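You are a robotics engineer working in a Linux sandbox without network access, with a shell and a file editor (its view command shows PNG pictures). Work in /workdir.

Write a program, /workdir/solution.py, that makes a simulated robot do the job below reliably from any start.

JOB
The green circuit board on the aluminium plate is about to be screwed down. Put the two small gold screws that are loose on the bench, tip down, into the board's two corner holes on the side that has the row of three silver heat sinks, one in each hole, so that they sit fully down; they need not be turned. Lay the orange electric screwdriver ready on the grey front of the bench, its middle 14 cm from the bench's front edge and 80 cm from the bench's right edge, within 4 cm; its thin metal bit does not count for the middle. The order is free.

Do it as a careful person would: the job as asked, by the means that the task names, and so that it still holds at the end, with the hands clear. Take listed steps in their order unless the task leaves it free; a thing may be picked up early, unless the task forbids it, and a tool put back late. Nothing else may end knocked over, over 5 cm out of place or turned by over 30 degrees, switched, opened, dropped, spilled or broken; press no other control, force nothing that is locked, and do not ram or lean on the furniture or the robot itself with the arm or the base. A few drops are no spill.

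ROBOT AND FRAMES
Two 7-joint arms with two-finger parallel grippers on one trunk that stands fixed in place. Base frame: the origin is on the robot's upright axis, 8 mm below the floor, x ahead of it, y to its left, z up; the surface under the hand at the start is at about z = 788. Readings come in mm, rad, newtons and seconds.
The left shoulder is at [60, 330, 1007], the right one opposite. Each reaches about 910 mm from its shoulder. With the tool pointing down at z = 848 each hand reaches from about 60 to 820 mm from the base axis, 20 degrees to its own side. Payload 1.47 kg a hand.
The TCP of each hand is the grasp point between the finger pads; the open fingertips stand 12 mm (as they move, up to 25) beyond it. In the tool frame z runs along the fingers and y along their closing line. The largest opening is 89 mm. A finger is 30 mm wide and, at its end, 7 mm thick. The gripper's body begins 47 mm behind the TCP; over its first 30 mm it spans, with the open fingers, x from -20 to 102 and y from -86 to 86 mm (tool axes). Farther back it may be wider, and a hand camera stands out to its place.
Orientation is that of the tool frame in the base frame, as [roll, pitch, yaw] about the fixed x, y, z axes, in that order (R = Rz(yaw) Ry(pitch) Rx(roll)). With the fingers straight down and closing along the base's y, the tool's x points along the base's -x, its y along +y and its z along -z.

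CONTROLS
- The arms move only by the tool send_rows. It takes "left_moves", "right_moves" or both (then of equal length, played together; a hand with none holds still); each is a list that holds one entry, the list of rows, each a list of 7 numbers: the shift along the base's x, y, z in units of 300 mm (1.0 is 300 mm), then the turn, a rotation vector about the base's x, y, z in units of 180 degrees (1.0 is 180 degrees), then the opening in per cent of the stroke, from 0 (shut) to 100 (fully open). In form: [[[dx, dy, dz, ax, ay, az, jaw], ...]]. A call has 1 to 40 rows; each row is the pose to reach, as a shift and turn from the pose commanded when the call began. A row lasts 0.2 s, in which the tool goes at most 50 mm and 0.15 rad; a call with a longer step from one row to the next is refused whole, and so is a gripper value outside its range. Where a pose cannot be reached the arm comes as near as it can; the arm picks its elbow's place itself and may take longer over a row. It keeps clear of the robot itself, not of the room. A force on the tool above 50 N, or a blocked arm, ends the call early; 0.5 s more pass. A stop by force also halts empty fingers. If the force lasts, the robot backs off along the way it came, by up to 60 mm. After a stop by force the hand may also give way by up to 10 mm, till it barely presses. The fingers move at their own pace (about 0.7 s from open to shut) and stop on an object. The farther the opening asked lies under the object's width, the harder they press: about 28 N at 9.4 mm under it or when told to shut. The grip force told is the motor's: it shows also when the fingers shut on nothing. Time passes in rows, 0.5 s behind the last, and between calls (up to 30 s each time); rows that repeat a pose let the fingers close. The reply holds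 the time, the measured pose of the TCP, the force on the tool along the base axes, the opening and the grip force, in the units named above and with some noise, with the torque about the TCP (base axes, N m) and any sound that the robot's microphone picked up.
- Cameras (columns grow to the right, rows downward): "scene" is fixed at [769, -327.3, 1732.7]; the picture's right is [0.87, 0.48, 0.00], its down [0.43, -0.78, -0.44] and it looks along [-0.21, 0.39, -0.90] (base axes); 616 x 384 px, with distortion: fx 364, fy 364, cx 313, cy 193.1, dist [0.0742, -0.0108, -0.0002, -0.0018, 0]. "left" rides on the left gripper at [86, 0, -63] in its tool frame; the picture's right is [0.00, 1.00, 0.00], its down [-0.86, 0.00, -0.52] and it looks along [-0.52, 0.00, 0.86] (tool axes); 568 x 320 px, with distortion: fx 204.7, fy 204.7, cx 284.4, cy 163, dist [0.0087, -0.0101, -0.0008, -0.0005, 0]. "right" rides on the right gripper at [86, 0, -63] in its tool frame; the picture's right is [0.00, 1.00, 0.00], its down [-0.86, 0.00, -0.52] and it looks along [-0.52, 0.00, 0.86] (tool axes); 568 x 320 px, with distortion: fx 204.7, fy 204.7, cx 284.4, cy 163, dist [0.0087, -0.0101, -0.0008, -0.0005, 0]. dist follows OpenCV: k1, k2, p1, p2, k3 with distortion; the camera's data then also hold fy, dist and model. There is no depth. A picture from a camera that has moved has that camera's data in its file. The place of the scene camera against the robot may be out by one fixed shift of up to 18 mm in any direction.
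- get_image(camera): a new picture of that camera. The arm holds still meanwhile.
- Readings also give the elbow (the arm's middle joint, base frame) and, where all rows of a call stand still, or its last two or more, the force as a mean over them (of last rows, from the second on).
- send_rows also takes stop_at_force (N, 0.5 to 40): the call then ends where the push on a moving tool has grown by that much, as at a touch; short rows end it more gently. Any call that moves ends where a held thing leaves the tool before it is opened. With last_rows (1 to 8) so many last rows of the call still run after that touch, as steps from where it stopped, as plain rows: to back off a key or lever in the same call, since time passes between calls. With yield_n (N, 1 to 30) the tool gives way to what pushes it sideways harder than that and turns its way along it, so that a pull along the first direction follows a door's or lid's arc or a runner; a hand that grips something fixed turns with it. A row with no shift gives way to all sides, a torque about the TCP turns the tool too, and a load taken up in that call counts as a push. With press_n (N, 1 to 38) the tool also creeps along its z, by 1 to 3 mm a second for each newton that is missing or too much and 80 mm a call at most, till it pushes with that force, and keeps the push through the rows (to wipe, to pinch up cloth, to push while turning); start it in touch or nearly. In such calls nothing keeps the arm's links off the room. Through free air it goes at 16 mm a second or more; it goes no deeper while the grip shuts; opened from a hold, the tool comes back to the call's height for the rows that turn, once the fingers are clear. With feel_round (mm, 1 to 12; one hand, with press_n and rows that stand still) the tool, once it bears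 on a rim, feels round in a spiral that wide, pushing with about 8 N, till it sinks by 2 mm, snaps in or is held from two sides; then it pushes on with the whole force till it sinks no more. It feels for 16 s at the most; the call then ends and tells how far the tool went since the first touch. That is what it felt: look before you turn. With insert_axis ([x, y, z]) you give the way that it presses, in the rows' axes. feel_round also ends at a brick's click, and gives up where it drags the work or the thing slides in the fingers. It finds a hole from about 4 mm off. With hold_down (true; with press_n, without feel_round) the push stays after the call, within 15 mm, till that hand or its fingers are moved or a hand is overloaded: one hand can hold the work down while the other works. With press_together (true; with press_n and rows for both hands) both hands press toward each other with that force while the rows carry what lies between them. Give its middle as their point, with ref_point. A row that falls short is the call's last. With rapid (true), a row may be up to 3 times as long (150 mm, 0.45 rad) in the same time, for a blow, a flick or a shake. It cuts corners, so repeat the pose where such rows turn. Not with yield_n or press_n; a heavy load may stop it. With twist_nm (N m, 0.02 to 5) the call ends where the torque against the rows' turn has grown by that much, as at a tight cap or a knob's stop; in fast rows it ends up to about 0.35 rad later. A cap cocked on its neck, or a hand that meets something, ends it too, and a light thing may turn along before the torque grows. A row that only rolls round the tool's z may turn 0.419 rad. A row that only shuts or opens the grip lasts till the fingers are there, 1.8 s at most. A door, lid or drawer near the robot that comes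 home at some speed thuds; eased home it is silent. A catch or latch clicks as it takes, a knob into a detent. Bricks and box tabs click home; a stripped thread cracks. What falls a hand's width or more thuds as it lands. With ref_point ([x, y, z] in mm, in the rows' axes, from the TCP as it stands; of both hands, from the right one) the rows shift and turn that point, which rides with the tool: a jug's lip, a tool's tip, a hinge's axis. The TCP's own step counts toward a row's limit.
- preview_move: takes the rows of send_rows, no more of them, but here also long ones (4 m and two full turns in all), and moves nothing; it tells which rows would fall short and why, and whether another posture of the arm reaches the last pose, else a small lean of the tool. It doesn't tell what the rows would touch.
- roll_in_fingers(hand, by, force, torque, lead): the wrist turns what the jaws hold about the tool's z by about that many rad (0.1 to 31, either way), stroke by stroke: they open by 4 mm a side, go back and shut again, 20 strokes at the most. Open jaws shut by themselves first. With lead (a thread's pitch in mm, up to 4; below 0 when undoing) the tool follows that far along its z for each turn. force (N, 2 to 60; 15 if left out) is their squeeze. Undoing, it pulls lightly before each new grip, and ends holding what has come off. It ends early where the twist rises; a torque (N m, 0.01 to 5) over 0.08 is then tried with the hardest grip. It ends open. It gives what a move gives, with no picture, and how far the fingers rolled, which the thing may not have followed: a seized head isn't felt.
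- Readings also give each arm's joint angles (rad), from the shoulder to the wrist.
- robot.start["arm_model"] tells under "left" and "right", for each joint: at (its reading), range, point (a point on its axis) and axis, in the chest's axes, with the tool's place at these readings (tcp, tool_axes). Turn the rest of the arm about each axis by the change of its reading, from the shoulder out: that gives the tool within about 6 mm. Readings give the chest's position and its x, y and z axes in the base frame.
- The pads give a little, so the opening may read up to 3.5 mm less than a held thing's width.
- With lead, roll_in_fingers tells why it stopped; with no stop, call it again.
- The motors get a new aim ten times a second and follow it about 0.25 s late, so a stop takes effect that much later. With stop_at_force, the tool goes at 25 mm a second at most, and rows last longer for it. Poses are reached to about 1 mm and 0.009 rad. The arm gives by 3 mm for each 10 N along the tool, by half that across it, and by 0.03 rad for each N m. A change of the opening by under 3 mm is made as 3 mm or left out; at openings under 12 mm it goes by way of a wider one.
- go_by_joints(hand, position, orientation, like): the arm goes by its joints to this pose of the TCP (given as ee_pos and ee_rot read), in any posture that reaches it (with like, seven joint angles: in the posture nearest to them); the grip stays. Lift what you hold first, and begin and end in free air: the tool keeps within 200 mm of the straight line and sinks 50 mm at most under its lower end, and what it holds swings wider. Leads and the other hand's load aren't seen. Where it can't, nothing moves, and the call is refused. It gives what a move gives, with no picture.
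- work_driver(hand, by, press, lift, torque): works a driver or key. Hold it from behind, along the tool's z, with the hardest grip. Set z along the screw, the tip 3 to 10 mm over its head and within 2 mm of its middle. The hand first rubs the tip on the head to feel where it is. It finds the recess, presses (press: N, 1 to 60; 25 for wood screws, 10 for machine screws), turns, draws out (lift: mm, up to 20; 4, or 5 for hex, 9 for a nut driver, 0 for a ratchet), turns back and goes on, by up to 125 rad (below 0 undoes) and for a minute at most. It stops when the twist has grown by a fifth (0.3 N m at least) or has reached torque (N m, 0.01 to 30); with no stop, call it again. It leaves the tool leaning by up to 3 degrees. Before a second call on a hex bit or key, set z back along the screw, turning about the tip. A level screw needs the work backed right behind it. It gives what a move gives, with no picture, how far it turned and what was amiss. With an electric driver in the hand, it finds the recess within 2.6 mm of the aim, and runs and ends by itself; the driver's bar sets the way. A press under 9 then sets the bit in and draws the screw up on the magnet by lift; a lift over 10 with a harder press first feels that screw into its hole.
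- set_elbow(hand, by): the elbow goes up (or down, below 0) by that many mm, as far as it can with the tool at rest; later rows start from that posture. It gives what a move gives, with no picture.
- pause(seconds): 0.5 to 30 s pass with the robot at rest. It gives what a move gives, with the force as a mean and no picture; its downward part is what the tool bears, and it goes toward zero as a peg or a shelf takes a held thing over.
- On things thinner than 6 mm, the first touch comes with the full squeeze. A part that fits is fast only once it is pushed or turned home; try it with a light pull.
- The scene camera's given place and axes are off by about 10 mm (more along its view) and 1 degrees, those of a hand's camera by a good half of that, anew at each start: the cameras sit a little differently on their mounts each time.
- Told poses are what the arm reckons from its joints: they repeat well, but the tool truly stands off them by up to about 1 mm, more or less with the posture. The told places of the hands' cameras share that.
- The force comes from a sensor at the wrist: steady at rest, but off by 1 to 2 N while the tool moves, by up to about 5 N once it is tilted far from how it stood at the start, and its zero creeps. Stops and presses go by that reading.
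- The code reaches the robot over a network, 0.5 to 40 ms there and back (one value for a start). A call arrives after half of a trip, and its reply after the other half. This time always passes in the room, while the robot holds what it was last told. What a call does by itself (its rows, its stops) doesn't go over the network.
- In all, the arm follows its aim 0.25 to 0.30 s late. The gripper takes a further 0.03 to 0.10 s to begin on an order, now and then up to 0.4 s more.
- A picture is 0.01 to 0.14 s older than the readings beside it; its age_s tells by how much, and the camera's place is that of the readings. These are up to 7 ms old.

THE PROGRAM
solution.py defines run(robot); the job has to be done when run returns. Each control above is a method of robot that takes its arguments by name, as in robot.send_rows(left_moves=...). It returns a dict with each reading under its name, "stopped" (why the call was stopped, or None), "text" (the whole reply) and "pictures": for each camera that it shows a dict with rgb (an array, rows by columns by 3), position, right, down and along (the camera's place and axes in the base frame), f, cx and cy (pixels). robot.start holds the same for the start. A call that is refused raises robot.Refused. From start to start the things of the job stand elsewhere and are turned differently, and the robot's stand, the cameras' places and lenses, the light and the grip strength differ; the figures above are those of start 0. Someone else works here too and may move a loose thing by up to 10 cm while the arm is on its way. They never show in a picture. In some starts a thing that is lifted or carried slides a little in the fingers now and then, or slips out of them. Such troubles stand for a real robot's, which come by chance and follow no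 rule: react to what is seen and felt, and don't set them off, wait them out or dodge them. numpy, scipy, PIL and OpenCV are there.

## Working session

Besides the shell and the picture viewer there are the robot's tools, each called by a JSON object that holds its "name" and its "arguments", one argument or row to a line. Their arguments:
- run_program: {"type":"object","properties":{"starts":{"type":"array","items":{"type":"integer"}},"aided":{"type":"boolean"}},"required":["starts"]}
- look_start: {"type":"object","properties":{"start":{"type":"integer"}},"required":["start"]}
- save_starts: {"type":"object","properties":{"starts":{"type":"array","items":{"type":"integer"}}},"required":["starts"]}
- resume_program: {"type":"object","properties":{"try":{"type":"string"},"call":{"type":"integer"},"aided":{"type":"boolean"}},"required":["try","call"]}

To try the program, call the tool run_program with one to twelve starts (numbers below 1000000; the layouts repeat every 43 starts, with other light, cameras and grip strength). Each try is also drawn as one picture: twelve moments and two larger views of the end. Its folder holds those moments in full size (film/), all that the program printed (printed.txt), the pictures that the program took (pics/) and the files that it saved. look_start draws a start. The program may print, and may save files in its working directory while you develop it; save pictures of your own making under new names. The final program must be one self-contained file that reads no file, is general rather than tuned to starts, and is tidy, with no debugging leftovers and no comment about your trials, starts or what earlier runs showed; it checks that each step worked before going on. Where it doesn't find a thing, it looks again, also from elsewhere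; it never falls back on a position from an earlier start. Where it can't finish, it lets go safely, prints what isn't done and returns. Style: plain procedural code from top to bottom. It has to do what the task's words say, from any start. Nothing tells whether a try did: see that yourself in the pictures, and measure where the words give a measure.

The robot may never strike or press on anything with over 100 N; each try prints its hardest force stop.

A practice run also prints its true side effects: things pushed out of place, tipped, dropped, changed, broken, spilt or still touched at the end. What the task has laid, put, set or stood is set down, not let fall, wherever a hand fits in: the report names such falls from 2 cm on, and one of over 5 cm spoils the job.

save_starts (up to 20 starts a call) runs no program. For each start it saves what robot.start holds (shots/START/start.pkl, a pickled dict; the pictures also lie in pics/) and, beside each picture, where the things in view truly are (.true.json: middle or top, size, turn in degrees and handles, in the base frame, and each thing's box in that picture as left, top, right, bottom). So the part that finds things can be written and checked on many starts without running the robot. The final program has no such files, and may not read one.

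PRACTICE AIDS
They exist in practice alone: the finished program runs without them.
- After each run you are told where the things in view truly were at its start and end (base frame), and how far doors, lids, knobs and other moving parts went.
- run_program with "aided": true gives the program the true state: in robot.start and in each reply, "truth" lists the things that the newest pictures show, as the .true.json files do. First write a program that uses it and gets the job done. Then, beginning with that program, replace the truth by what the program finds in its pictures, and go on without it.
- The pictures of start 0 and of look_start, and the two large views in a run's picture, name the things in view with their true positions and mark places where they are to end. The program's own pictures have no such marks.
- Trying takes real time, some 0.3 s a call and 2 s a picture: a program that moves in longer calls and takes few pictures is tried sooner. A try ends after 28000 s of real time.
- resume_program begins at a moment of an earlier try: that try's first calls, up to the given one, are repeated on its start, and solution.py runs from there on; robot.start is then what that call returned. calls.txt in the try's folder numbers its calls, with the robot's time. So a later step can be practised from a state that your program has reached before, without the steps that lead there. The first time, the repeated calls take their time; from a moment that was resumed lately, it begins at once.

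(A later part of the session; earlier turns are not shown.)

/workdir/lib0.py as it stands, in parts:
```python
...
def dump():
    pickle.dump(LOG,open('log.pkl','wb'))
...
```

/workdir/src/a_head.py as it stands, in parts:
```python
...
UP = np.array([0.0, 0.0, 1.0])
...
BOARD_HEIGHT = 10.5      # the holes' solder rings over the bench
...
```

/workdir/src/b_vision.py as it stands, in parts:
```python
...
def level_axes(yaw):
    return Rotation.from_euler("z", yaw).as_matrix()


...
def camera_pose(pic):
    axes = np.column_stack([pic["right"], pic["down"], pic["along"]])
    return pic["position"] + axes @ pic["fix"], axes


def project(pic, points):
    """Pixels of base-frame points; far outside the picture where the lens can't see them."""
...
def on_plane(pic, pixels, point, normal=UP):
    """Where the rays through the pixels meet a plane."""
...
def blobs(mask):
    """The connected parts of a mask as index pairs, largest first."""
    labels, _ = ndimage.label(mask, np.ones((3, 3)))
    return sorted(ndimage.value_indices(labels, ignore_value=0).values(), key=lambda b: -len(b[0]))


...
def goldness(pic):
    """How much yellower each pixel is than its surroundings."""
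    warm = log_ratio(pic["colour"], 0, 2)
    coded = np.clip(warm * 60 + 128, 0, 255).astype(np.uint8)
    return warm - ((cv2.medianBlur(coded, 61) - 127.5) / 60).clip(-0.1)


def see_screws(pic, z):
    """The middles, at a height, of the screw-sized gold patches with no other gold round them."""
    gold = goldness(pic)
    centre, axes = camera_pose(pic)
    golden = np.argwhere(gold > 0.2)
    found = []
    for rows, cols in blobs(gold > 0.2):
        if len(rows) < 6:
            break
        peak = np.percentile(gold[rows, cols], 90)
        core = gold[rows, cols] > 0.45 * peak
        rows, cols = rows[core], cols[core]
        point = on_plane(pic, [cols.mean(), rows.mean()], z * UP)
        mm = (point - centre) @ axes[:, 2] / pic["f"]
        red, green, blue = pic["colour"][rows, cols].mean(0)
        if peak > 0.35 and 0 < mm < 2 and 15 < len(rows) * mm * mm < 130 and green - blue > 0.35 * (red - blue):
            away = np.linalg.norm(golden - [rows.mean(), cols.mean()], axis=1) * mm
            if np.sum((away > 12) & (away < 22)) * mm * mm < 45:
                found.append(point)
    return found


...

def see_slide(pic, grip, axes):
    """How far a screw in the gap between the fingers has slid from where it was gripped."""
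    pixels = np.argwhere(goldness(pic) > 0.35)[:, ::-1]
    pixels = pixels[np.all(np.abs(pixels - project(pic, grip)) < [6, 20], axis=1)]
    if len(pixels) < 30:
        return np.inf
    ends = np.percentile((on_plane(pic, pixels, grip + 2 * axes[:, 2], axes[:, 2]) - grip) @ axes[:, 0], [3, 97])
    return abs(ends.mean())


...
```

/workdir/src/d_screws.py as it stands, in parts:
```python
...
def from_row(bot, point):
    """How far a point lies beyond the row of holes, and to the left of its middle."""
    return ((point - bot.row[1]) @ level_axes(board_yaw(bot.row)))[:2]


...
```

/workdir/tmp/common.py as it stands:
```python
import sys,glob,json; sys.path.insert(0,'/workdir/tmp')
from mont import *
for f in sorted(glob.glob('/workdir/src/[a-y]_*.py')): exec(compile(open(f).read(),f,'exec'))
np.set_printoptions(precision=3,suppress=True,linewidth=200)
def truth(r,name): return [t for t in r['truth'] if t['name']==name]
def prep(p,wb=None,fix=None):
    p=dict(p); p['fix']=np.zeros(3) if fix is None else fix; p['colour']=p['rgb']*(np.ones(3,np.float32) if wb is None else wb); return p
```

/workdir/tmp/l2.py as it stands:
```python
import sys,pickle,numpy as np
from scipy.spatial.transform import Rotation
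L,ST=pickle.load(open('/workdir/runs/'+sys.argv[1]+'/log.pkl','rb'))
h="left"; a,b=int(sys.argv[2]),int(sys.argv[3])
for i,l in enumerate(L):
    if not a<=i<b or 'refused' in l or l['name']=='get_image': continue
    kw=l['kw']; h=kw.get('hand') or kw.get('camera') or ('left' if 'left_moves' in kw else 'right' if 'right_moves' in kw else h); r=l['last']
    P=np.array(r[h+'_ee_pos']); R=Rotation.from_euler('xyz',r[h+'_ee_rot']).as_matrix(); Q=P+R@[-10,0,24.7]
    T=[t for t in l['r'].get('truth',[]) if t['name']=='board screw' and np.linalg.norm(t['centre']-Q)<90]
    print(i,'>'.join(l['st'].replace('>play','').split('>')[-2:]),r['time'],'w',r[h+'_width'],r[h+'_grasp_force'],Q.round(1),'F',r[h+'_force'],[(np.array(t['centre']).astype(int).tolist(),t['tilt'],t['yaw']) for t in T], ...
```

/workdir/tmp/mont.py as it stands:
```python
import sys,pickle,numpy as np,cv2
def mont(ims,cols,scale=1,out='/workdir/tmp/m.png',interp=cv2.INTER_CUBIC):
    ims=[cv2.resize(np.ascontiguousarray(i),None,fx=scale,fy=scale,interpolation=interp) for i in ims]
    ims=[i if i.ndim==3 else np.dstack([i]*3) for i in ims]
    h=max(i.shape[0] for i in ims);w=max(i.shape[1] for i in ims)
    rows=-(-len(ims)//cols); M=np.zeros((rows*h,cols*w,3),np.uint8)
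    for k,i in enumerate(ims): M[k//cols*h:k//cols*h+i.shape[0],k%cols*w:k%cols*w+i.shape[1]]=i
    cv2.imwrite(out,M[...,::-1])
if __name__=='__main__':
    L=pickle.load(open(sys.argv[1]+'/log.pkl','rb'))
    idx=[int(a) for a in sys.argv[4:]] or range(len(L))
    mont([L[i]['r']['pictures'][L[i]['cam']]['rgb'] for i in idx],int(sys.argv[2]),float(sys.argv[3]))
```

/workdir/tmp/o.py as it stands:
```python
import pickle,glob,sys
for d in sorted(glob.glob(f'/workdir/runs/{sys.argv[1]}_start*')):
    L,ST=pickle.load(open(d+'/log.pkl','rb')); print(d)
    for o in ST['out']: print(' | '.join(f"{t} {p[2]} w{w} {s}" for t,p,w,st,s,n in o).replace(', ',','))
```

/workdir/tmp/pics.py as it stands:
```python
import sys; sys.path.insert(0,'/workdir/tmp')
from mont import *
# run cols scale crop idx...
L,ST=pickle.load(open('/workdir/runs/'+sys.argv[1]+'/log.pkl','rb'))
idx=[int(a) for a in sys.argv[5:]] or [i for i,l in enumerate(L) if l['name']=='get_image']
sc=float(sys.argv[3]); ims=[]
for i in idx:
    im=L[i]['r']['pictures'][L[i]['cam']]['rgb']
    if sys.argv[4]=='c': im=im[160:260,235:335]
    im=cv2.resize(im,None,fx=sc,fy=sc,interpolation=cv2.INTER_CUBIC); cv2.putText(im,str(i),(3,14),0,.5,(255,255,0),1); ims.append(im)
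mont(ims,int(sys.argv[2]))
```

{"name": "run_program", "arguments": {
  "starts": [96,139],
  "aided": true
}}

```text
start 96: the program ran to its end; ended at 122 s after 90 calls; force stops 0; side effects: none; picture: runs/033_start96/film.png
truly, at the start (base frame, mm): near left screw hole top [698.0, 170.0, 789.0], turned -88.0 degrees; near right screw hole top [712.0, 4.0, 789.0], turned -88.0 degrees; electric screwdriver middle [707.0, -267.0, 801.0], turned -85.0 degrees; grey bench front top [463.0, 224.0, 779.0], turned -88.0 degrees; screwdriver bit middle [692.0, -126.0, 801.0], turned to -0.0 degrees (shut 0.0, open 360.0); torque ring middle [695.0, -167.0, 801.0], turned to -0.0 degrees (shut -60.0, open 60.0)
truly, at the end (base frame, mm): board screw middle [698.0, 170.0, 788.0], turned -124.0 degrees; near left screw hole top [698.0, 170.0, 789.0], turned -88.0 degrees; near right screw hole top [712.0, 4.0, 789.0], turned -88.0 degrees; electric screwdriver middle [707.0, -267.0, 801.0], turned -85.0 degrees; grey bench front top [463.0, 224.0, 779.0], turned -88.0 degrees; power board middle [777.0, 93.0, 819.0], turned -85.0 degrees; aluminium chassis plate middle [798.0, 71.0, 827.0], turned -85.0 degrees; thermistor wire middle [858.0, -9.0, 835.0]; choke lead middle [933.0, 21.0, 872.0]; screwdriver bit middle [692.0, -126.0, 801.0], turned to -0.0 degrees (shut 0.0, open 360.0); choke lead middle [929.0, -8.0, 828.0]; dark green screw box middle [798.0, 450.0, 805.0], turned -90.0 degrees; dark blue parts bin middle [715.0, 472.0, 799.0], turned -89.0 degrees; bright blue parts bin middle [640.0, 475.0, 802.0], turned -90.0 degrees; choke lead middle [936.0, -26.0, 820.0]; choke lead middle [934.0, -34.0, 829.0]
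truly, parts that move: screwdriver bit turns from 0 (shut) to 360 (open) degrees: -0 at the start, -0 to -0 on the way, -0 at the end; torque ring turns from -60 (shut) to 60 (open) degrees: -0 at the start, -0 to -0 on the way, -0 at the end; air screwdriver bit turns from 0 (shut) to 360 (open) degrees: 0 at the start, 0 to 0 on the way, 0 at the end; screwdriver trigger turns from 0 (shut) to 6 (open) degrees: -0 at the start, -0 to -0 on the way, -0 at the end; direction switch slides from 0 (shut) to 9 (open) mm: 0 at the start, 0 to 0 on the way, 0 at the end
EXC RuntimeError('the left hand was stopped: stopped in row 6 (left hand): the held thing left the tool; the commanded pose is now the measured one')

start 139: the program ran to its end; ended at 131 s after 95 calls; force stops 0; side effects: none; picture: runs/033_start139/film.png
truly, at the start (base frame, mm): near left screw hole top [697.0, 170.0, 790.0], turned -88.0 degrees; near right screw hole top [712.0, 4.0, 790.0], turned -88.0 degrees; electric screwdriver middle [707.0, -267.0, 802.0], turned -85.0 degrees; grey bench front top [463.0, 224.0, 780.0], turned -88.0 degrees; screwdriver bit middle [692.0, -125.0, 802.0], turned to -0.0 degrees (shut 0.0, open 360.0); torque ring middle [695.0, -167.0, 802.0], turned to -0.0 degrees (shut -60.0, open 60.0)
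truly, at the end (base frame, mm): board screw middle [697.0, 170.0, 789.0], turned -87.0 degrees; near left screw hole top [697.0, 170.0, 790.0], turned -88.0 degrees; near right screw hole top [712.0, 4.0, 790.0], turned -88.0 degrees; electric screwdriver middle [707.0, -267.0, 802.0], turned -85.0 degrees; grey bench front top [463.0, 224.0, 780.0], turned -88.0 degrees; power board middle [777.0, 93.0, 820.0], turned -85.0 degrees; aluminium chassis plate middle [798.0, 71.0, 828.0], turned -85.0 degrees; thermistor wire middle [858.0, -9.0, 836.0]; choke lead middle [933.0, 21.0, 873.0]; screwdriver bit middle [692.0, -125.0, 802.0], turned to -0.0 degrees (shut 0.0, open 360.0); choke lead middle [929.0, -8.0, 829.0]; dark green screw box middle [798.0, 450.0, 806.0], turned -90.0 degrees; dark blue parts bin middle [715.0, 472.0, 800.0], turned -89.0 degrees; bright blue parts bin middle [640.0, 475.0, 803.0], turned -90.0 degrees; sensor lead middle [865.0, -86.0, 796.0]; choke lead middle [936.0, -26.0, 821.0]
truly, parts that move: screwdriver bit turns from 0 (shut) to 360 (open) degrees: -0 at the start, -0 to -0 on the way, -0 at the end; torque ring turns from -60 (shut) to 60 (open) degrees: -0 at the start, -0 to -0 on the way, -0 at the end; air screwdriver bit turns from 0 (shut) to 360 (open) degrees: 0 at the start, 0 to 0 on the way, 0 at the end; screwdriver trigger turns from 0 (shut) to 6 (open) degrees: -0 at the start, -0 to -0 on the way, -0 at the end; direction switch slides from 0 (shut) to 9 (open) mm: 0 at the start, 0 to 0 on the way, 0 at the end
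EXC RuntimeError('the left hand was stopped: stopped in row 6 (left hand): the held thing left the tool; the commanded pose is now the measured one')
```

```bash
cd /workdir && python3 tmp/o.py 033
```

```text
/workdir/runs/033_start139
td 0.1 w12.8 [0,1,-1,0] | shut 2.0 w0.0 [0,0,-1,0]
/workdir/runs/033_start96
td -0.1 w12.9 [0,0,-1,0] | shut 1.9 w0.0 [0,0,-1,0]
```

```bash
cd /workdir && python3 tmp/l2.py 028_start143 196 272 | cut -c1-150 | grep -v "settle\|tend_hole\|swing\|rise" ; python3 - <<'E'
import pickle
L,ST=pickle.load(open('/workdir/runs/028_start143/log.pkl','rb'))
print([(i,l['st'].split('>')[-2][:5]) for i,l in enumerate(L) if l['name']=='get_image' and (194<i<290 or 440<i<495)])
E
grep -A0 "choose\|shank" runs/028_start143/notes.txt | sed -n 6,16p | cut -c1-100
```

```text
196 pinch_screw>move 272.8 w 12.7 0.1 [634.9  59.1 838.5] F [-0.1, 0.9, 0.0] [([635, 57, 776], 80, 161.0)]  
197 pinch_screw>look 273.9 w 12.7 0.1 [635.7  59.  838.3] F [-0.1, 0.5, -0.1] [([635, 57, 776], 80, 161.0)]  
199 pinch_screw>move 275.9 w 12.7 0.1 [637.3  59.8 789.5] F [0.4, 0.1, 0.2] [([635, 57, 776], 80, 161.0)]  
200 pinch_screw>look 277.0 w 12.7 0.0 [637.3  59.8 789.5] F [0.4, 0.1, 0.3] [([635, 57, 776], 80, 161.0)]  
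202 topple_screw>move 277.8 w 12.7 0.0 [641.4  59.4 788.5] F [0.2, 0.0, 0.2] [([635, 57, 776], 80, 161.0)]  
203 touch_down>creep 282.3 w 12.7 0.1 [641.4  59.1 773.2] F [-0.4, -0.2, 0.5] [([633, 55, 771], 0, 115.0)] stopped in row 20 (left hand): the force on
205 topple_screw>creep 289.1 w 12.7 0.1 [639.4  70.4 774.2] F [0.4, 0.0, 0.2] [([632, 66, 771], 0, 115.0)]  
214 pinch_screw>move 298.3 w 12.7 0.1 [633.2  68.3 839.1] F [0.3, 0.2, -0.1] [([632, 66, 771], 0, 114.0)]  
215 pinch_screw>look 299.4 w 12.7 0.0 [632.9  67.1 839.1] F [0.1, 0.2, -0.2] [([632, 66, 771], 0, 114.0)]  
217 pinch_screw>move 300.6 w 12.7 0.3 [633.   66.8 789.1] F [0.0, 0.4, 1.6] [([632, 66, 771], 0, 114.0)]  
218 pinch_screw>look 301.7 w 12.7 0.0 [632.9  67.  789.1] F [-0.4, 0.2, 1.1] [([632, 66, 771], 0, 114.0)]  
220 topple_screw>move 302.5 w 12.7 0.0 [638.1  67.8 787.6] F [0.2, 0.2, 0.1] [([632, 66, 771], 0, 114.0)]  
221 touch_down>creep 306.6 w 12.7 0.1 [638.7  67.2 773. ] F [0.2, 0.1, 0.5] [([632, 66, 771], 0, 114.0)] stopped in row 18 (left hand): the force on t
223 topple_screw>creep 312.7 w 12.7 0.0 [637.1  79.  775.4] F [0.1, 0.0, 0.6] [([631, 74, 771], 0, 116.0)]  
232 pinch_screw>move 322.0 w 12.7 0.1 [631.7  75.7 838.4] F [0.2, 0.3, 0.3] [([631, 75, 771], 0, 116.0)]  
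233 pinch_screw>look 323.1 w 12.7 0.0 [631.9  75.2 838.5] F [-0.2, 0.5, 0.2] [([631, 75, 771], 0, 116.0)]  
235 pinch_screw>move 324.3 w 12.7 0.5 [631.5  75.  789.8] F [0.4, 0.7, 1.3] [([631, 75, 771], 0, 116.0)]  
236 pinch_screw>look 325.4 w 12.7 0.1 [631.2  75.7 789.8] F [0.1, 0.1, 1.2] [([631, 75, 771], 0, 116.0)]  
238 pinch_screw>move 326.1 w 12.7 0.1 [632.6  75.6 788.4] F [-0.1, 0.0, 2.3] [([631, 75, 771], 0, 116.0)]  
247 touch_down>creep 341.8 w 12.7 0.2 [632.5  75.5 788.4] F [0.2, 0.5, 1.3] [([631, 75, 771], 0, 116.0)] stopped in row 6 (left hand): the force on th
256 pinch_screw>move 352.5 w 12.7 0.1 [631.9  75.6 837.9] F [0.1, 0.2, 0.2] [([631, 75, 771], 0, 116.0)]  
257 pinch_screw>look 353.6 w 12.7 0.2 [631.8  75.6 837.9] F [0.1, 0.2, 0.1] [([631, 75, 771], 0, 116.0)]  
259 pinch_screw>move 354.9 w 12.7 0.0 [632.   74.8 788.4] F [0.4, 0.6, 0.6] [([631, 75, 771], 0, 116.0)]  
260 pinch_screw>look 356.0 w 12.7 0.1 [632.3  75.1 788.9] F [0.4, 0.6, 0.6] [([631, 75, 771], 0, 116.0)]  
262 pinch_screw>move 356.8 w 12.7 0.0 [632.3  75.1 788.8] F [0.4, 0.6, 0.6] [([631, 75, 771], 0, 116.0)]  
268 touch_down>creep 371.6 w 12.7 0.0 [631.8  75.5 773.2] F [-0.2, 0.7, 0.7] [([631, 75, 771], 0, 116.0)] stopped in row 28 (left hand): the force on 
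269 pinch_screw>look 372.7 w 12.7 0.2 [631.8  75.4 773.2] F [0.0, 0.9, 0.4] [([631, 75, 771], 0, 116.0)]  
[(195, 'tend_'), (198, 'pinch'), (201, 'pinch'), (213, 'tend_'), (216, 'pinch'), (219, 'pinch'), (231, 'tend_'), (234, 'pinch'), (237, 'pinch'), (255, 'tend_'), (258, 'pinch'), (261, 'pinch'), (270, 'pinch'), (278, 'tend_'), (281, 'pinch'), (284, 'pinch'), (288, 'pinch'), (447, 'tend_'), (455, 'tend_'), (458, 'pinch'), (461, 'pinch'), (465, 'pinch'), (473, 'tend_'), (476, 'pinch'), (479, 'pinch'), (491, 'pinch')]
[141] choose_screw [] -> None
[146] choose_screw [] -> ([470.31, 185.95, 773.8 ])
--
[152] shank 1.08
--
[196] choose_screw [] -> ([635.96,59.04, 773.8 ])
[202] shank 2.74
--
[214] choose_screw [] -> ([632.36,67.01, 773.8 ])
[220] shank 2.38
--
```

```bash
cd /workdir && python3 tmp/pics.py 028_start143 4 2.6 c 201 216 219 237 270 461 465 491; cp tmp/m.png tmp/m1.png; python3 tmp/pics.py 028_start143 2 1 f 213 219
```

```text
(no output)
```

View /workdir/tmp/m1.png

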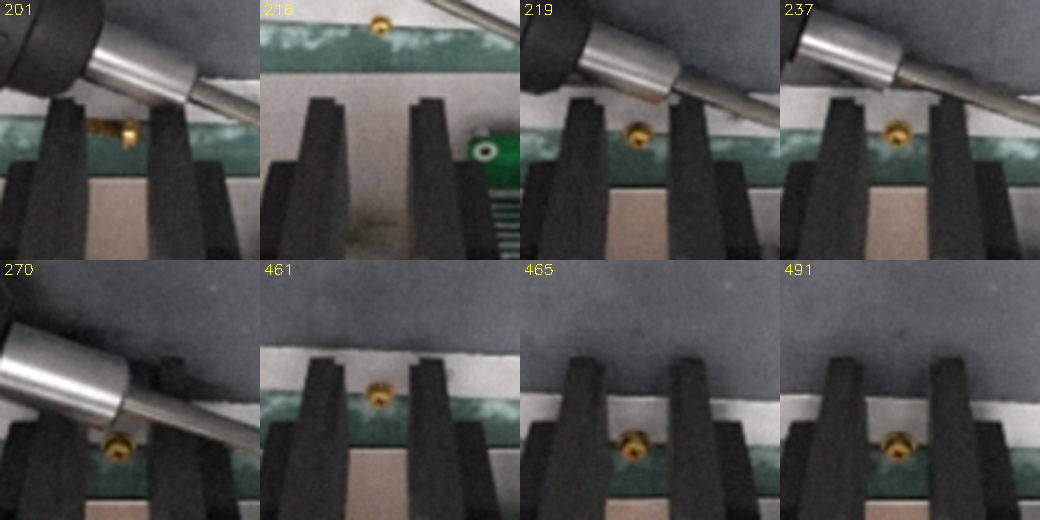

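View /workdir/tmp/m.png

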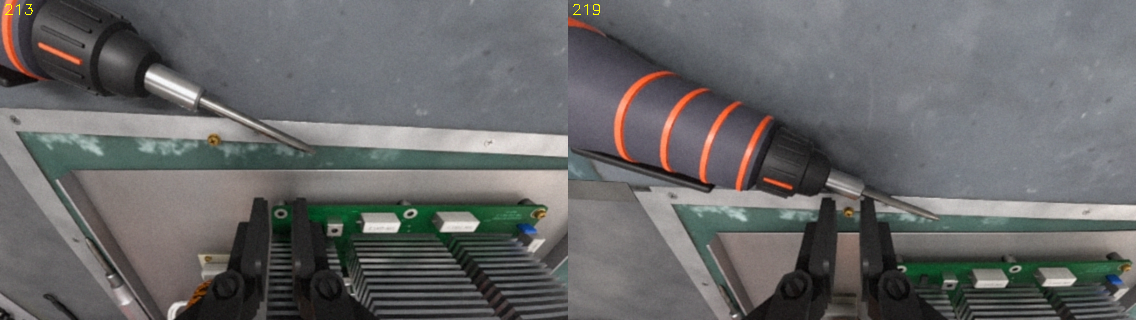

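```bash
cd /workdir && cat > tmp/q.py <<'E'
exec(open('/workdir/tmp/common.py').read())
L,ST=pickle.load(open('/workdir/runs/028_start143/log.pkl','rb'))
ims=[]
for i in (201,219,270,465):
    l=L[i]; cam=l['cam']; pic=prep(l['r']['pictures'][cam],ST['gain'][cam],ST['fix'][cam])
    g=goldness(pic)[160:280,235:335]
    im=np.stack([(g>0.2)*255,(g>0.3)*255,(g*255).clip(0,255)],-1).astype(np.uint8)
    ims.append(cv2.resize(im,None,fx=2.5,fy=2.5,interpolation=cv2.INTER_NEAREST))
    print(i,pic['colour'][255,280],pic['colour'][232,278])
mont(ims,4)
E
python3 tmp/q.py; cat tmp/chk.py
```

```text
201 [143.6   118.543 107.079] [151.865 130.598 117.691]
219 [121.905  99.455  88.751] [84.714 78.359 71.386]
270 [140.501 111.51   98.397] [130.17   99.455  55.951]
465 [154.965 123.566 108.044] [119.839  84.386  40.517]
exec(open('/workdir/tmp/common.py').read())
R=[]
def note(*a): R.append(a[1])
res={};fp=[];n=0;miss=0
for d in sorted(glob.glob('/workdir/runs/0[12]?_start*')):
    if int(d[14:17]) not in (16,18,20,22,24,25,26): continue
    L,ST=pickle.load(open(d+'/log.pkl','rb'))
    for i,l in enumerate(L):
        if l['name']!='get_image' or l['cam'] not in ST.get('fix',{}): continue
        h=l['cam']; pic=prep(l['r']['pictures'][h],ST['gain'][h],ST['fix'][h])
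        P=np.array(l['last'][h+'_ee_pos'])
        if 'follow_screw' in l['st'] or l['st'].endswith('tend_hole>look') or l['st'].endswith('trial>look'):
            T=[t for t in truth(l['r'],'board screw') if np.linalg.norm((t['centre']-P)[:2])<20 and 34<P[2]-t['centre'][2]<46]
            if T and l['last'][h+'_width']>10:
                s=see_screw(pic,np.array(T[0]['centre'])+[0,0,2 if T[0]['tilt']<20 else -2],8)
                if s is None: print('unseen',d[14:],i,T[0]['tilt']); continue
                see_shank(pic,s); res.setdefault((round(T[0]['tilt']/20)*20,'follow' in l['st']),[]).append(R[-1])
                if R[-1]>1.22 and T[0]['tilt']<10: print('out',d[14:],i,R[-1])
        if ('find_screw>look' in l['st'] or l['st'].endswith('tend_hole>look')) and 'measure_hole' in ST:
            bot=SimpleNamespace(row=ST['find_holes'][0][2]); hole=[m[2] for m in ST['measure_hole'] if m[0]<=i][-1]; bot.bench_z=hole.place[2]-BOARD_HEIGHT
            T=truth(l['r'],'board screw'); n+=1
            for s in see_screws(pic,hole.place[2]+2.3):
                a,b=from_row(bot,s)
                if -380<a<11 and -250<b<310 and not any(np.linalg.norm(project(pic,s)-project(pic,t['centre']))<12 for t in T): fp.append((d[14:],i,round(a),round(b)))
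for k in sorted(res): print(k,len(res[k]),np.percentile(res[k],[0,10,50,90,100]))
print(n,len(fp),fp[:40])
```

View /workdir/tmp/m.png

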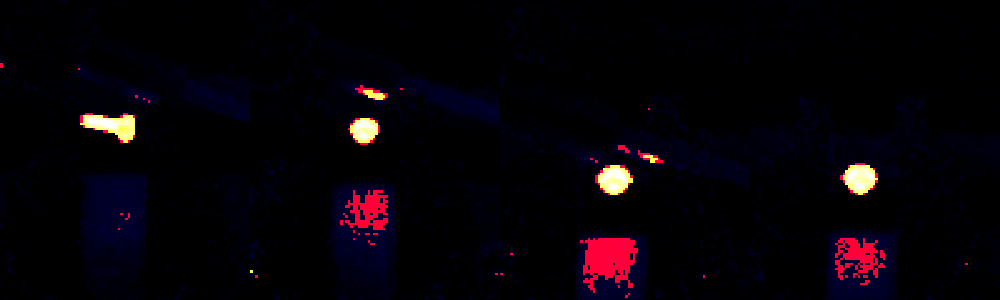

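```bash
cd /workdir && cat > tmp/chk2.py <<'E'
exec(open('/workdir/tmp/common.py').read())
R=[]
def note(*a): R.append(a[1])
res={};fp=[];n=0;miss=[];tot=0;err=[]
for d in sorted(glob.glob('/workdir/runs/0[12]?_start*')):
    if int(d[14:17]) not in (22,24,25,26,27,28): continue
    L,ST=pickle.load(open(d+'/log.pkl','rb'))
    for i,l in enumerate(L):
        if l['name']!='get_image' or l['cam'] not in ST.get('fix',{}): continue
        h=l['cam']; pic=prep(l['r']['pictures'][h],ST['gain'][h],ST['fix'][h])
        P=np.array(l['last'][h+'_ee_pos'])
        if 'follow_screw' in l['st'] or l['st'].endswith('pinch_screw>look') or l['st'].endswith('tend_hole>look'):
            T=[t for t in truth(l['r'],'board screw') if np.linalg.norm((t['centre']-P)[:2])<20 and P[2]-t['centre'][2]<100]
            if T and l['last'][h+'_width']>10:
                c=np.array(T[0]['centre'])+[0,0,2 if T[0]['tilt']<20 else -2]
                s=see_screw(pic,c,9)
                if s is None: print('unseen',d[14:],i,T[0]['tilt']); continue
                err.append(s)
                if 34<P[2]-T[0]['centre'][2]<46:
                    see_shank(pic,s); res.setdefault(round(T[0]['tilt']/20)*20,[]).append(R[-1])
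                    if R[-1]>1.25 and T[0]['tilt']<10: print('out',d[14:],i,R[-1])
        if ('find_screw>look' in l['st'] or l['st'].endswith('tend_hole>look')) and 'measure_hole' in ST:
            bot=SimpleNamespace(row=ST['find_holes'][0][2]); hole=[m[2] for m in ST['measure_hole'] if m[0]<=i][-1]; bot.bench_z=hole.place[2]-BOARD_HEIGHT
            T=truth(l['r'],'board screw'); n+=1; S=see_screws(pic,hole.place[2]+2.3)
            for s in S:
                a,b=from_row(bot,s)
                if -380<a<11 and -250<b<310 and not any(np.linalg.norm(project(pic,s)-project(pic,t['centre']))<12 for t in T): fp.append((d[14:],i,round(a),round(b)))
            if 'find_screw' in l['st']:
              for t in T:
                if from_row(bot,np.array(t['centre']))[0]>-20: continue
                tot+=1
                if not any(np.linalg.norm(project(pic,s)-project(pic,t['centre']))<12 for s in S): miss.append((d[14:],i))
for k in sorted(res): print(k,len(res[k]),np.percentile(res[k],[0,10,50,90,100]))
print(n,len(fp),fp[:20]); print(tot,len(miss),miss[:20])
pickle.dump(err,open('/workdir/tmp/err%s.pkl'%sys.argv[1],'wb'))
E
python3 tmp/chk2.py a
python3 - <<'E'
p='/workdir/src/b_vision.py'; s=open(p).read()
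old=s[s.index("def see_screws"):s.index("def see_slide")]
new='''def gold_patches(pic, z):
    """The screw-sized gold patches: middle at a height, pixels, and the area of other gold nearby."""
    gold = goldness(pic)
    centre, axes = camera_pose(pic)
    golden = np.argwhere(gold > 0.28)
    for rows, cols in blobs(gold > 0.28):
        if len(rows) < 6:
            break
        peak = np.percentile(gold[rows, cols], 90)
        core = gold[rows, cols] > 0.45 * peak
        rows, cols = rows[core], cols[core]
        point = on_plane(pic, [cols.mean(), rows.mean()], z * UP)
        mm = (point - centre) @ axes[:, 2] / pic["f"]
        red, green, blue = pic["colour"][rows, cols].mean(0)
        if peak > 0.35 and 0 < mm < 2 and 15 < len(rows) * mm * mm < 130 and green - blue > 0.35 * (red - blue):
            away = np.linalg.norm(golden - [rows.mean(), cols.mean()], axis=1) * mm
            yield point, (cols, rows), np.sum((away > 12) & (away < 22)) * mm * mm


def see_screws(pic, z):
    """The screws that lie by themselves, unlike those in the bins."""
    return [point for point, _, other_gold in gold_patches(pic, z) if other_gold < 35]


def see_screw(pic, near, within):
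    """The screw that stands within some mm of a point."""
    for point, _, _ in gold_patches(pic, near[2]):
        if np.linalg.norm(point - near) < within:
            return point
    return None


def see_shank(pic, screw):
    """Whether a screw shows its shank. One that stands tip down shows only its round head."""
    _, pixels, _ = min(gold_patches(pic, screw[2]), key=lambda patch: np.linalg.norm(patch[0] - screw))
    short, long = np.sqrt(np.linalg.eigvalsh(np.cov(pixels)))
    note("shank", round(long / short, 2))  # DEV
    return long > 1.45 * short


'''
open(p,'w').write(s.replace(old,new))
E
python3 tmp/chk2.py b
```

```text
out 028_start143 219 2.38
unseen 028_start143 270 0
unseen 028_start143 288 0
unseen 028_start143 306 0
unseen 028_start143 327 0
unseen 028_start143 351 0
unseen 028_start143 375 0
unseen 028_start143 465 0
unseen 028_start143 491 0
unseen 028_start143 509 0
unseen 028_start143 533 0
unseen 028_start143 553 0
unseen 028_start143 575 0
unseen 028_start143 595 0
unseen 028_start143 615 0
unseen 028_start143 633 0
unseen 028_start143 654 0
0 249 [1.01  1.048 1.09  1.15  2.38 ]
20 2 [2.03  2.032 2.04  2.048 2.05 ]
80 2 [2.52  2.542 2.63  2.718 2.74 ]
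180 19 [1.64  1.722 1.78  1.862 1.96 ]
320 0 []
147 0 []
out 028_start143 320 1.3
out 028_start88 86 1.35
out 028_start96 99 1.26
0 249 [1.   1.05 1.11 1.17 1.35]
20 2 [1.09  1.093 1.105 1.117 1.12 ]
80 2 [2.61  2.655 2.835 3.015 3.06 ]
180 19 [1.72  1.736 1.82  1.888 1.94 ]
320 0 []
147 0 []
```

```bash
cd /workdir && python3 - <<'E'
import pickle,numpy as np
for d,a,b in (('028_start87',204,210),('028_start91',268,284)):
    L,ST=pickle.load(open(f'/workdir/runs/{d}/log.pkl','rb'))
    for i in range(a,b):
        l=L[i]; r=l['last']
        if l['name']=='get_image': continue
        T=[(t['centre'],t['yaw'],t['tilt']) for t in l.get('r',{}).get('truth',[]) if t['name']=='electric screwdriver']
        print(i,l['st'][-28:],l.get('refused',''),l['kw'] if 'refused' in l else '',r['right_ee_pos'],round(r['right_ee_rot'][2],2),np.round(r['right_joint angles'],1),r['right_width'],T, r['text'][:150].replace('\n',' ') if i in(276,277) else '')
print([j['range'] for j in L[0]['last'].get('arm_model',{}).get('right',{}).get('joints',[])])
E
```

```text
204 end_driver>find_driver>swing   [520.6, -242.8, 1030.1] 1.94 [-1.5  0.2  1.8  1.9 -0.2  1.3 -1.6] 88.7 [([403.0, -181.0, 809.0], -97.0, 0)] 
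205 tend_driver>find_driver>look   [520.3, -242.7, 1029.7] 1.94 [-1.5  0.2  1.8  1.9 -0.2  1.3 -1.6] 88.7 [([403.0, -181.0, 809.0], -97.0, 0)] 
207 end_driver>find_driver>swing it found no way there; nothing moved {'hand': 'right', 'position': [400.3263693485402, -142.93285434106645, 1029.8253106944137], 'orientation': [-3.1415926535897927, 0.0, 1.6415926535897936], 'like': [-1.2, 0.8, 1.6, 2.0, -0.8, 1.2, -2.2]} [520.3, -242.7, 1029.7] 1.94 [-1.5  0.2  1.8  1.9 -0.2  1.3 -1.6] 88.7 [] 
208 end_driver>find_driver>swing   [520.4, -242.9, 1029.7] 1.94 [-1.5  0.2  1.8  1.9 -0.2  1.3 -1.6] 88.7 [([403.0, -181.0, 809.0], -97.0, 0)] 
209 tend_driver>find_driver>look   [520.4, -242.7, 1029.8] 1.94 [-1.5  0.2  1.8  1.9 -0.2  1.3 -1.6] 88.7 [([403.0, -181.0, 809.0], -97.0, 0)] 
269 hrough>tend_driver>move>play   [563.1, -272.5, 859.5] 0.46 [-0.5  0.3  0.6  2.1 -0.2  0.8 -0.2] 88.9 [([577.0, -267.0, 797.0], -153.0, 0)] 
270 see_through>tend_driver>look   [563.0, -272.4, 859.3] 0.46 [-0.5  0.3  0.6  2.1 -0.2  0.8 -0.2] 88.9 [([577.0, -267.0, 797.0], -153.0, 0)] 
272 hrough>tend_driver>move>play   [563.3, -271.1, 832.3] 0.46 [-0.4  0.4  0.6  2.1 -0.3  0.8 -0.2] 88.9 [([577.0, -267.0, 797.0], -153.0, 0)] 
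273 driver>touch_down>creep>play   [563.4, -271.2, 802.0] 0.46 [-0.4  0.4  0.5  2.1 -0.3  0.7 -0.1] 88.9 [([577.0, -267.0, 797.0], -153.0, 0)] 
274 ugh>tend_driver>set_jaw>play   [562.9, -270.8, 802.2] 0.47 [-0.4  0.4  0.5  2.1 -0.3  0.7 -0.1] 44.1 [([576.0, -267.0, 797.0], -153.0, 0)] 
275 h>tend_driver>rise>move>play   [563.3, -270.5, 815.9] 0.47 [-0.4  0.4  0.6  2.1 -0.3  0.8 -0.1] 43.7 [([577.0, -267.0, 810.0], -153.0, 0)] 
276 hrough>tend_driver>move>play   [435.6, -262.8, 820.7] 0.46 [-0.5 -0.1  0.7  2.6  0.1  0.6 -0.3] 44.8 [([460.0, -255.0, 798.0], -154.0, 9)] time: 402.8 left_ee_pos: [330.7, 450.7, 1049.9] left_ee_rot: [-3.142, 0.003, -2.344] left_force: [0.0, -0.1, -0.1] left_torque: [0.03, 0.01, 0.0] left
277 hrough>tend_driver>move>play   [434.7, -262.9, 820.9] 0.46 [-0.5 -0.1  0.7  2.6  0.   0.6 -0.3] 44.8 [([459.0, -255.0, 798.0], -154.0, 9)] time: 403.6 left_ee_pos: [330.7, 450.6, 1049.9] left_ee_rot: [-3.142, 0.003, -2.344] left_force: [0.1, -0.1, 0.1] left_torque: [0.02, 0.03, 0.0] left_
278 hrough>tend_driver>move>play   [434.3, -263.0, 820.6] 0.47 [-0.5 -0.   0.7  2.6  0.   0.6 -0.3] 44.8 [([458.0, -255.0, 798.0], -153.0, 8)] 
279 _through>let_go>set_jaw>play   [434.3, -263.0, 820.6] 0.47 [-0.5 -0.   0.7  2.6  0.   0.6 -0.3] 44.8 [([458.0, -255.0, 798.0], -153.0, 8)] 
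280 let_go>touch_down>creep>play   [433.3, -262.8, 820.7] 0.47 [-0.5 -0.1  0.7  2.6  0.   0.6 -0.3] 44.8 [([457.0, -255.0, 798.0], -153.0, 8)] 
281 _through>let_go>set_jaw>play   [433.7, -262.7, 820.1] 0.47 [-0.5 -0.1  0.7  2.6  0.   0.6 -0.3] 88.9 [([459.0, -258.0, 797.0], -153.0, 0)] 
282 _driver>swing>rise>move>play   [434.3, -262.2, 846.0] 0.47 [-0.5 -0.1  0.6  2.5  0.1  0.7 -0.4] 88.9 [([459.0, -258.0, 797.0], -153.0, 0)] 
283 >find_driver>swing>move>play   [426.2, -262.7, 954.2] 0.47 [-0.4 -0.4  0.5  2.4  0.2  1.1 -0.5] 88.9 [([459.0, -258.0, 797.0], -153.0, 0)] 
[]
```

```bash
cd /workdir && python3 - <<'E'
import pickle,numpy as np,glob
L,ST=pickle.load(open(f'/workdir/runs/028_start91/log.pkl','rb'))
print(L[276]['r']['text'][-520:])
s=pickle.load(open(glob.glob('/workdir/shots/*/start.pkl')[0],'rb'))
m=s['arm_model']['right']; print([j['range'] for j in (m['joints'] if 'joints' in m else m)])
E
cat > tmp/q.py <<'E'
exec(open('/workdir/tmp/common.py').read())
np.set_printoptions(precision=0)
for k in range(20):
    f=glob.glob(f'/workdir/shots/{k}/pics/*scene*.true.json')
    if not f: continue
    T=json.load(open(f[0])); T=T if isinstance(T,list) else T.get('things',T)
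    g=lambda n:[t for t in T if t['name']==n][0]
    b=g('grey bench front'); d=g('electric screwdriver'); B=level_axes(np.radians(b['yaw']+90)); o=np.array(b['top'])
    print(k,o[:2],b['yaw']+90,((d['centre']-o)@B)[:2],d['yaw']-b['yaw']+90,'goal',(o+B@[0,-280,0])[:2])
E
python3 tmp/q.py
```

```text
299, -0.667, 1.747, -2.0]
left_elbow: [-65.1, 541.0, 1176.1]
right_ee_pos: [435.6, -262.8, 820.7]
right_ee_rot: [3.133, -0.017, 0.463]
right_force: [6.1, -0.3, 3.9]
right_torque: [-0.1, 0.09, 0.08]
right_width: 44.8
right_grasp_force: 27.6
right_joint angles: [-0.478, -0.052, 0.661, 2.571, 0.052, 0.593, -0.323]
right_elbow: [98.0, -312.9, 1302.2]
right joints allow a turn about the tool's z of: [3.316, -2.618]
chest position: [0.1, -0.0, 1007.0]
chest axes: [[1.0, 0.0, -0.0001], [0.0, 1.0, 0.0], [0.0001, 0.0, 1.0]]
0 [480. 275.] -4.0 [ 144. -493.] 89.0 goal [460.  -4.]
1 [419.  84.] -7.0 [ 133. -392.] 100.0 goal [ 385. -194.]
2 [365. 123.] -3.0 [ 139. -408.] 89.0 goal [ 350. -157.]
3 [421. 356.] 5.0 [ 195. -484.] 39.0 goal [445.  77.]
4 [455. 142.] -4.0 [ 188. -500.] 86.0 goal [ 435. -137.]
5 [412. 204.] -4.0 [ 197. -458.] 31.0 goal [392. -75.]
6 [330. 215.] 4.0 [ 173. -418.] 8.0 goal [350. -64.]
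7 [371. 289.] 1.0 [ 110. -383.] 74.0 goal [376.   9.]
8 [388. 159.] 1.0 [ 181. -504.] 61.0 goal [ 393. -121.]
9 [477. 224.] 3.0 [ 152. -463.] 9.0 goal [492. -56.]
10 [463. 224.] 2.0 [ 227. -499.] 93.0 goal [473. -56.]
11 [493. 151.] -1.0 [ 215. -490.] 124.0 goal [ 488. -129.]
12 [469. 187.] -3.0 [ 151. -486.] 48.0 goal [454. -93.]
13 [429. 191.] 5.0 [ 177. -491.] 61.0 goal [453. -88.]
14 [420. 322.] 4.0 [ 111. -396.] 64.0 goal [440.  43.]
15 [496. 189.] -7.0 [ 138. -453.] 19.0 goal [462. -89.]
16 [443. 193.] 5.0 [ 161. -506.] 19.0 goal [467. -86.]
17 [430. 190.] -2.0 [ 195. -486.] 50.0 goal [420. -90.]
18 [414. 298.] 0.0 [ 129. -438.] 95.0 goal [414.  18.]
19 [376. 125.] -3.0 [ 170. -499.] 61.0 goal [ 361. -155.]Traceback (most recent call last):
  File "<stdin>", line 5, in <module>
TypeError: string indices must be integers, not 'str'
```

```bash
cd /workdir && python3 - <<'E'
import pickle,numpy as np,glob
s=pickle.load(open(glob.glob('/workdir/shots/*/start.pkl')[0],'rb'))
m=s['arm_model']['right']; print(np.round(m['range'],2).tolist())
for d in sorted(glob.glob('/workdir/runs/02[2478]_start*')):
    L,ST=pickle.load(open(d+'/log.pkl','rb'))
    o=[]
    for i,l in enumerate(L):
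        r=l['last']
        if 'tend_driver' in l['st'] and 30<r['right_width']<55 and l['name']=='send_rows':
            T=[t['tilt'] for t in l.get('r',{}).get('truth',[]) if t['name']=='electric screwdriver']
            o.append((round(float(np.linalg.norm(r['right_force'][:2])),1),T[0] if T else -1,round(r['right_joint angles'][3],2)))
    o=np.array(o)
    if len(o) and (o[:,0].max()>2.5 or o[:,1].max()>4): print(d[14:],o.max(0))
E
```

```text
[[-3.05, 3.05], [-2.02, 2.06], [-3.05, 3.05], [-0.05, 3.16], [-3.05, 3.05], [-1.66, 3.11], [-3.05, 3.05]]
027_start47 [3.6  2.   2.39]
027_start58 [3.   2.   2.36]
027_start61 [2.7  1.   2.29]
027_start62 [2.8  1.   2.65]
028_start135 [3.2  0.   2.46]
028_start91 [11.1   9.    2.57]
028_start99 [3.1  0.   2.26]
```

```bash
cd /workdir && python3 - <<'E'
import pickle
L,ST=pickle.load(open('/workdir/runs/028_start91/log.pkl','rb'))
print([i for i,l in enumerate(L) if l['name']=='get_image' and 255<i<310])
E
python3 tmp/pics.py 028_start91 2 1 f $(python3 -c "
import pickle
L,ST=pickle.load(open('/workdir/runs/028_start91/log.pkl','rb'))
x=[i for i,l in enumerate(L) if l['name']=='get_image' and 255<i<296]; print(*x[:6])")
```

```text
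[258, 261, 264, 268, 271, 286, 290, 293, 307]
```

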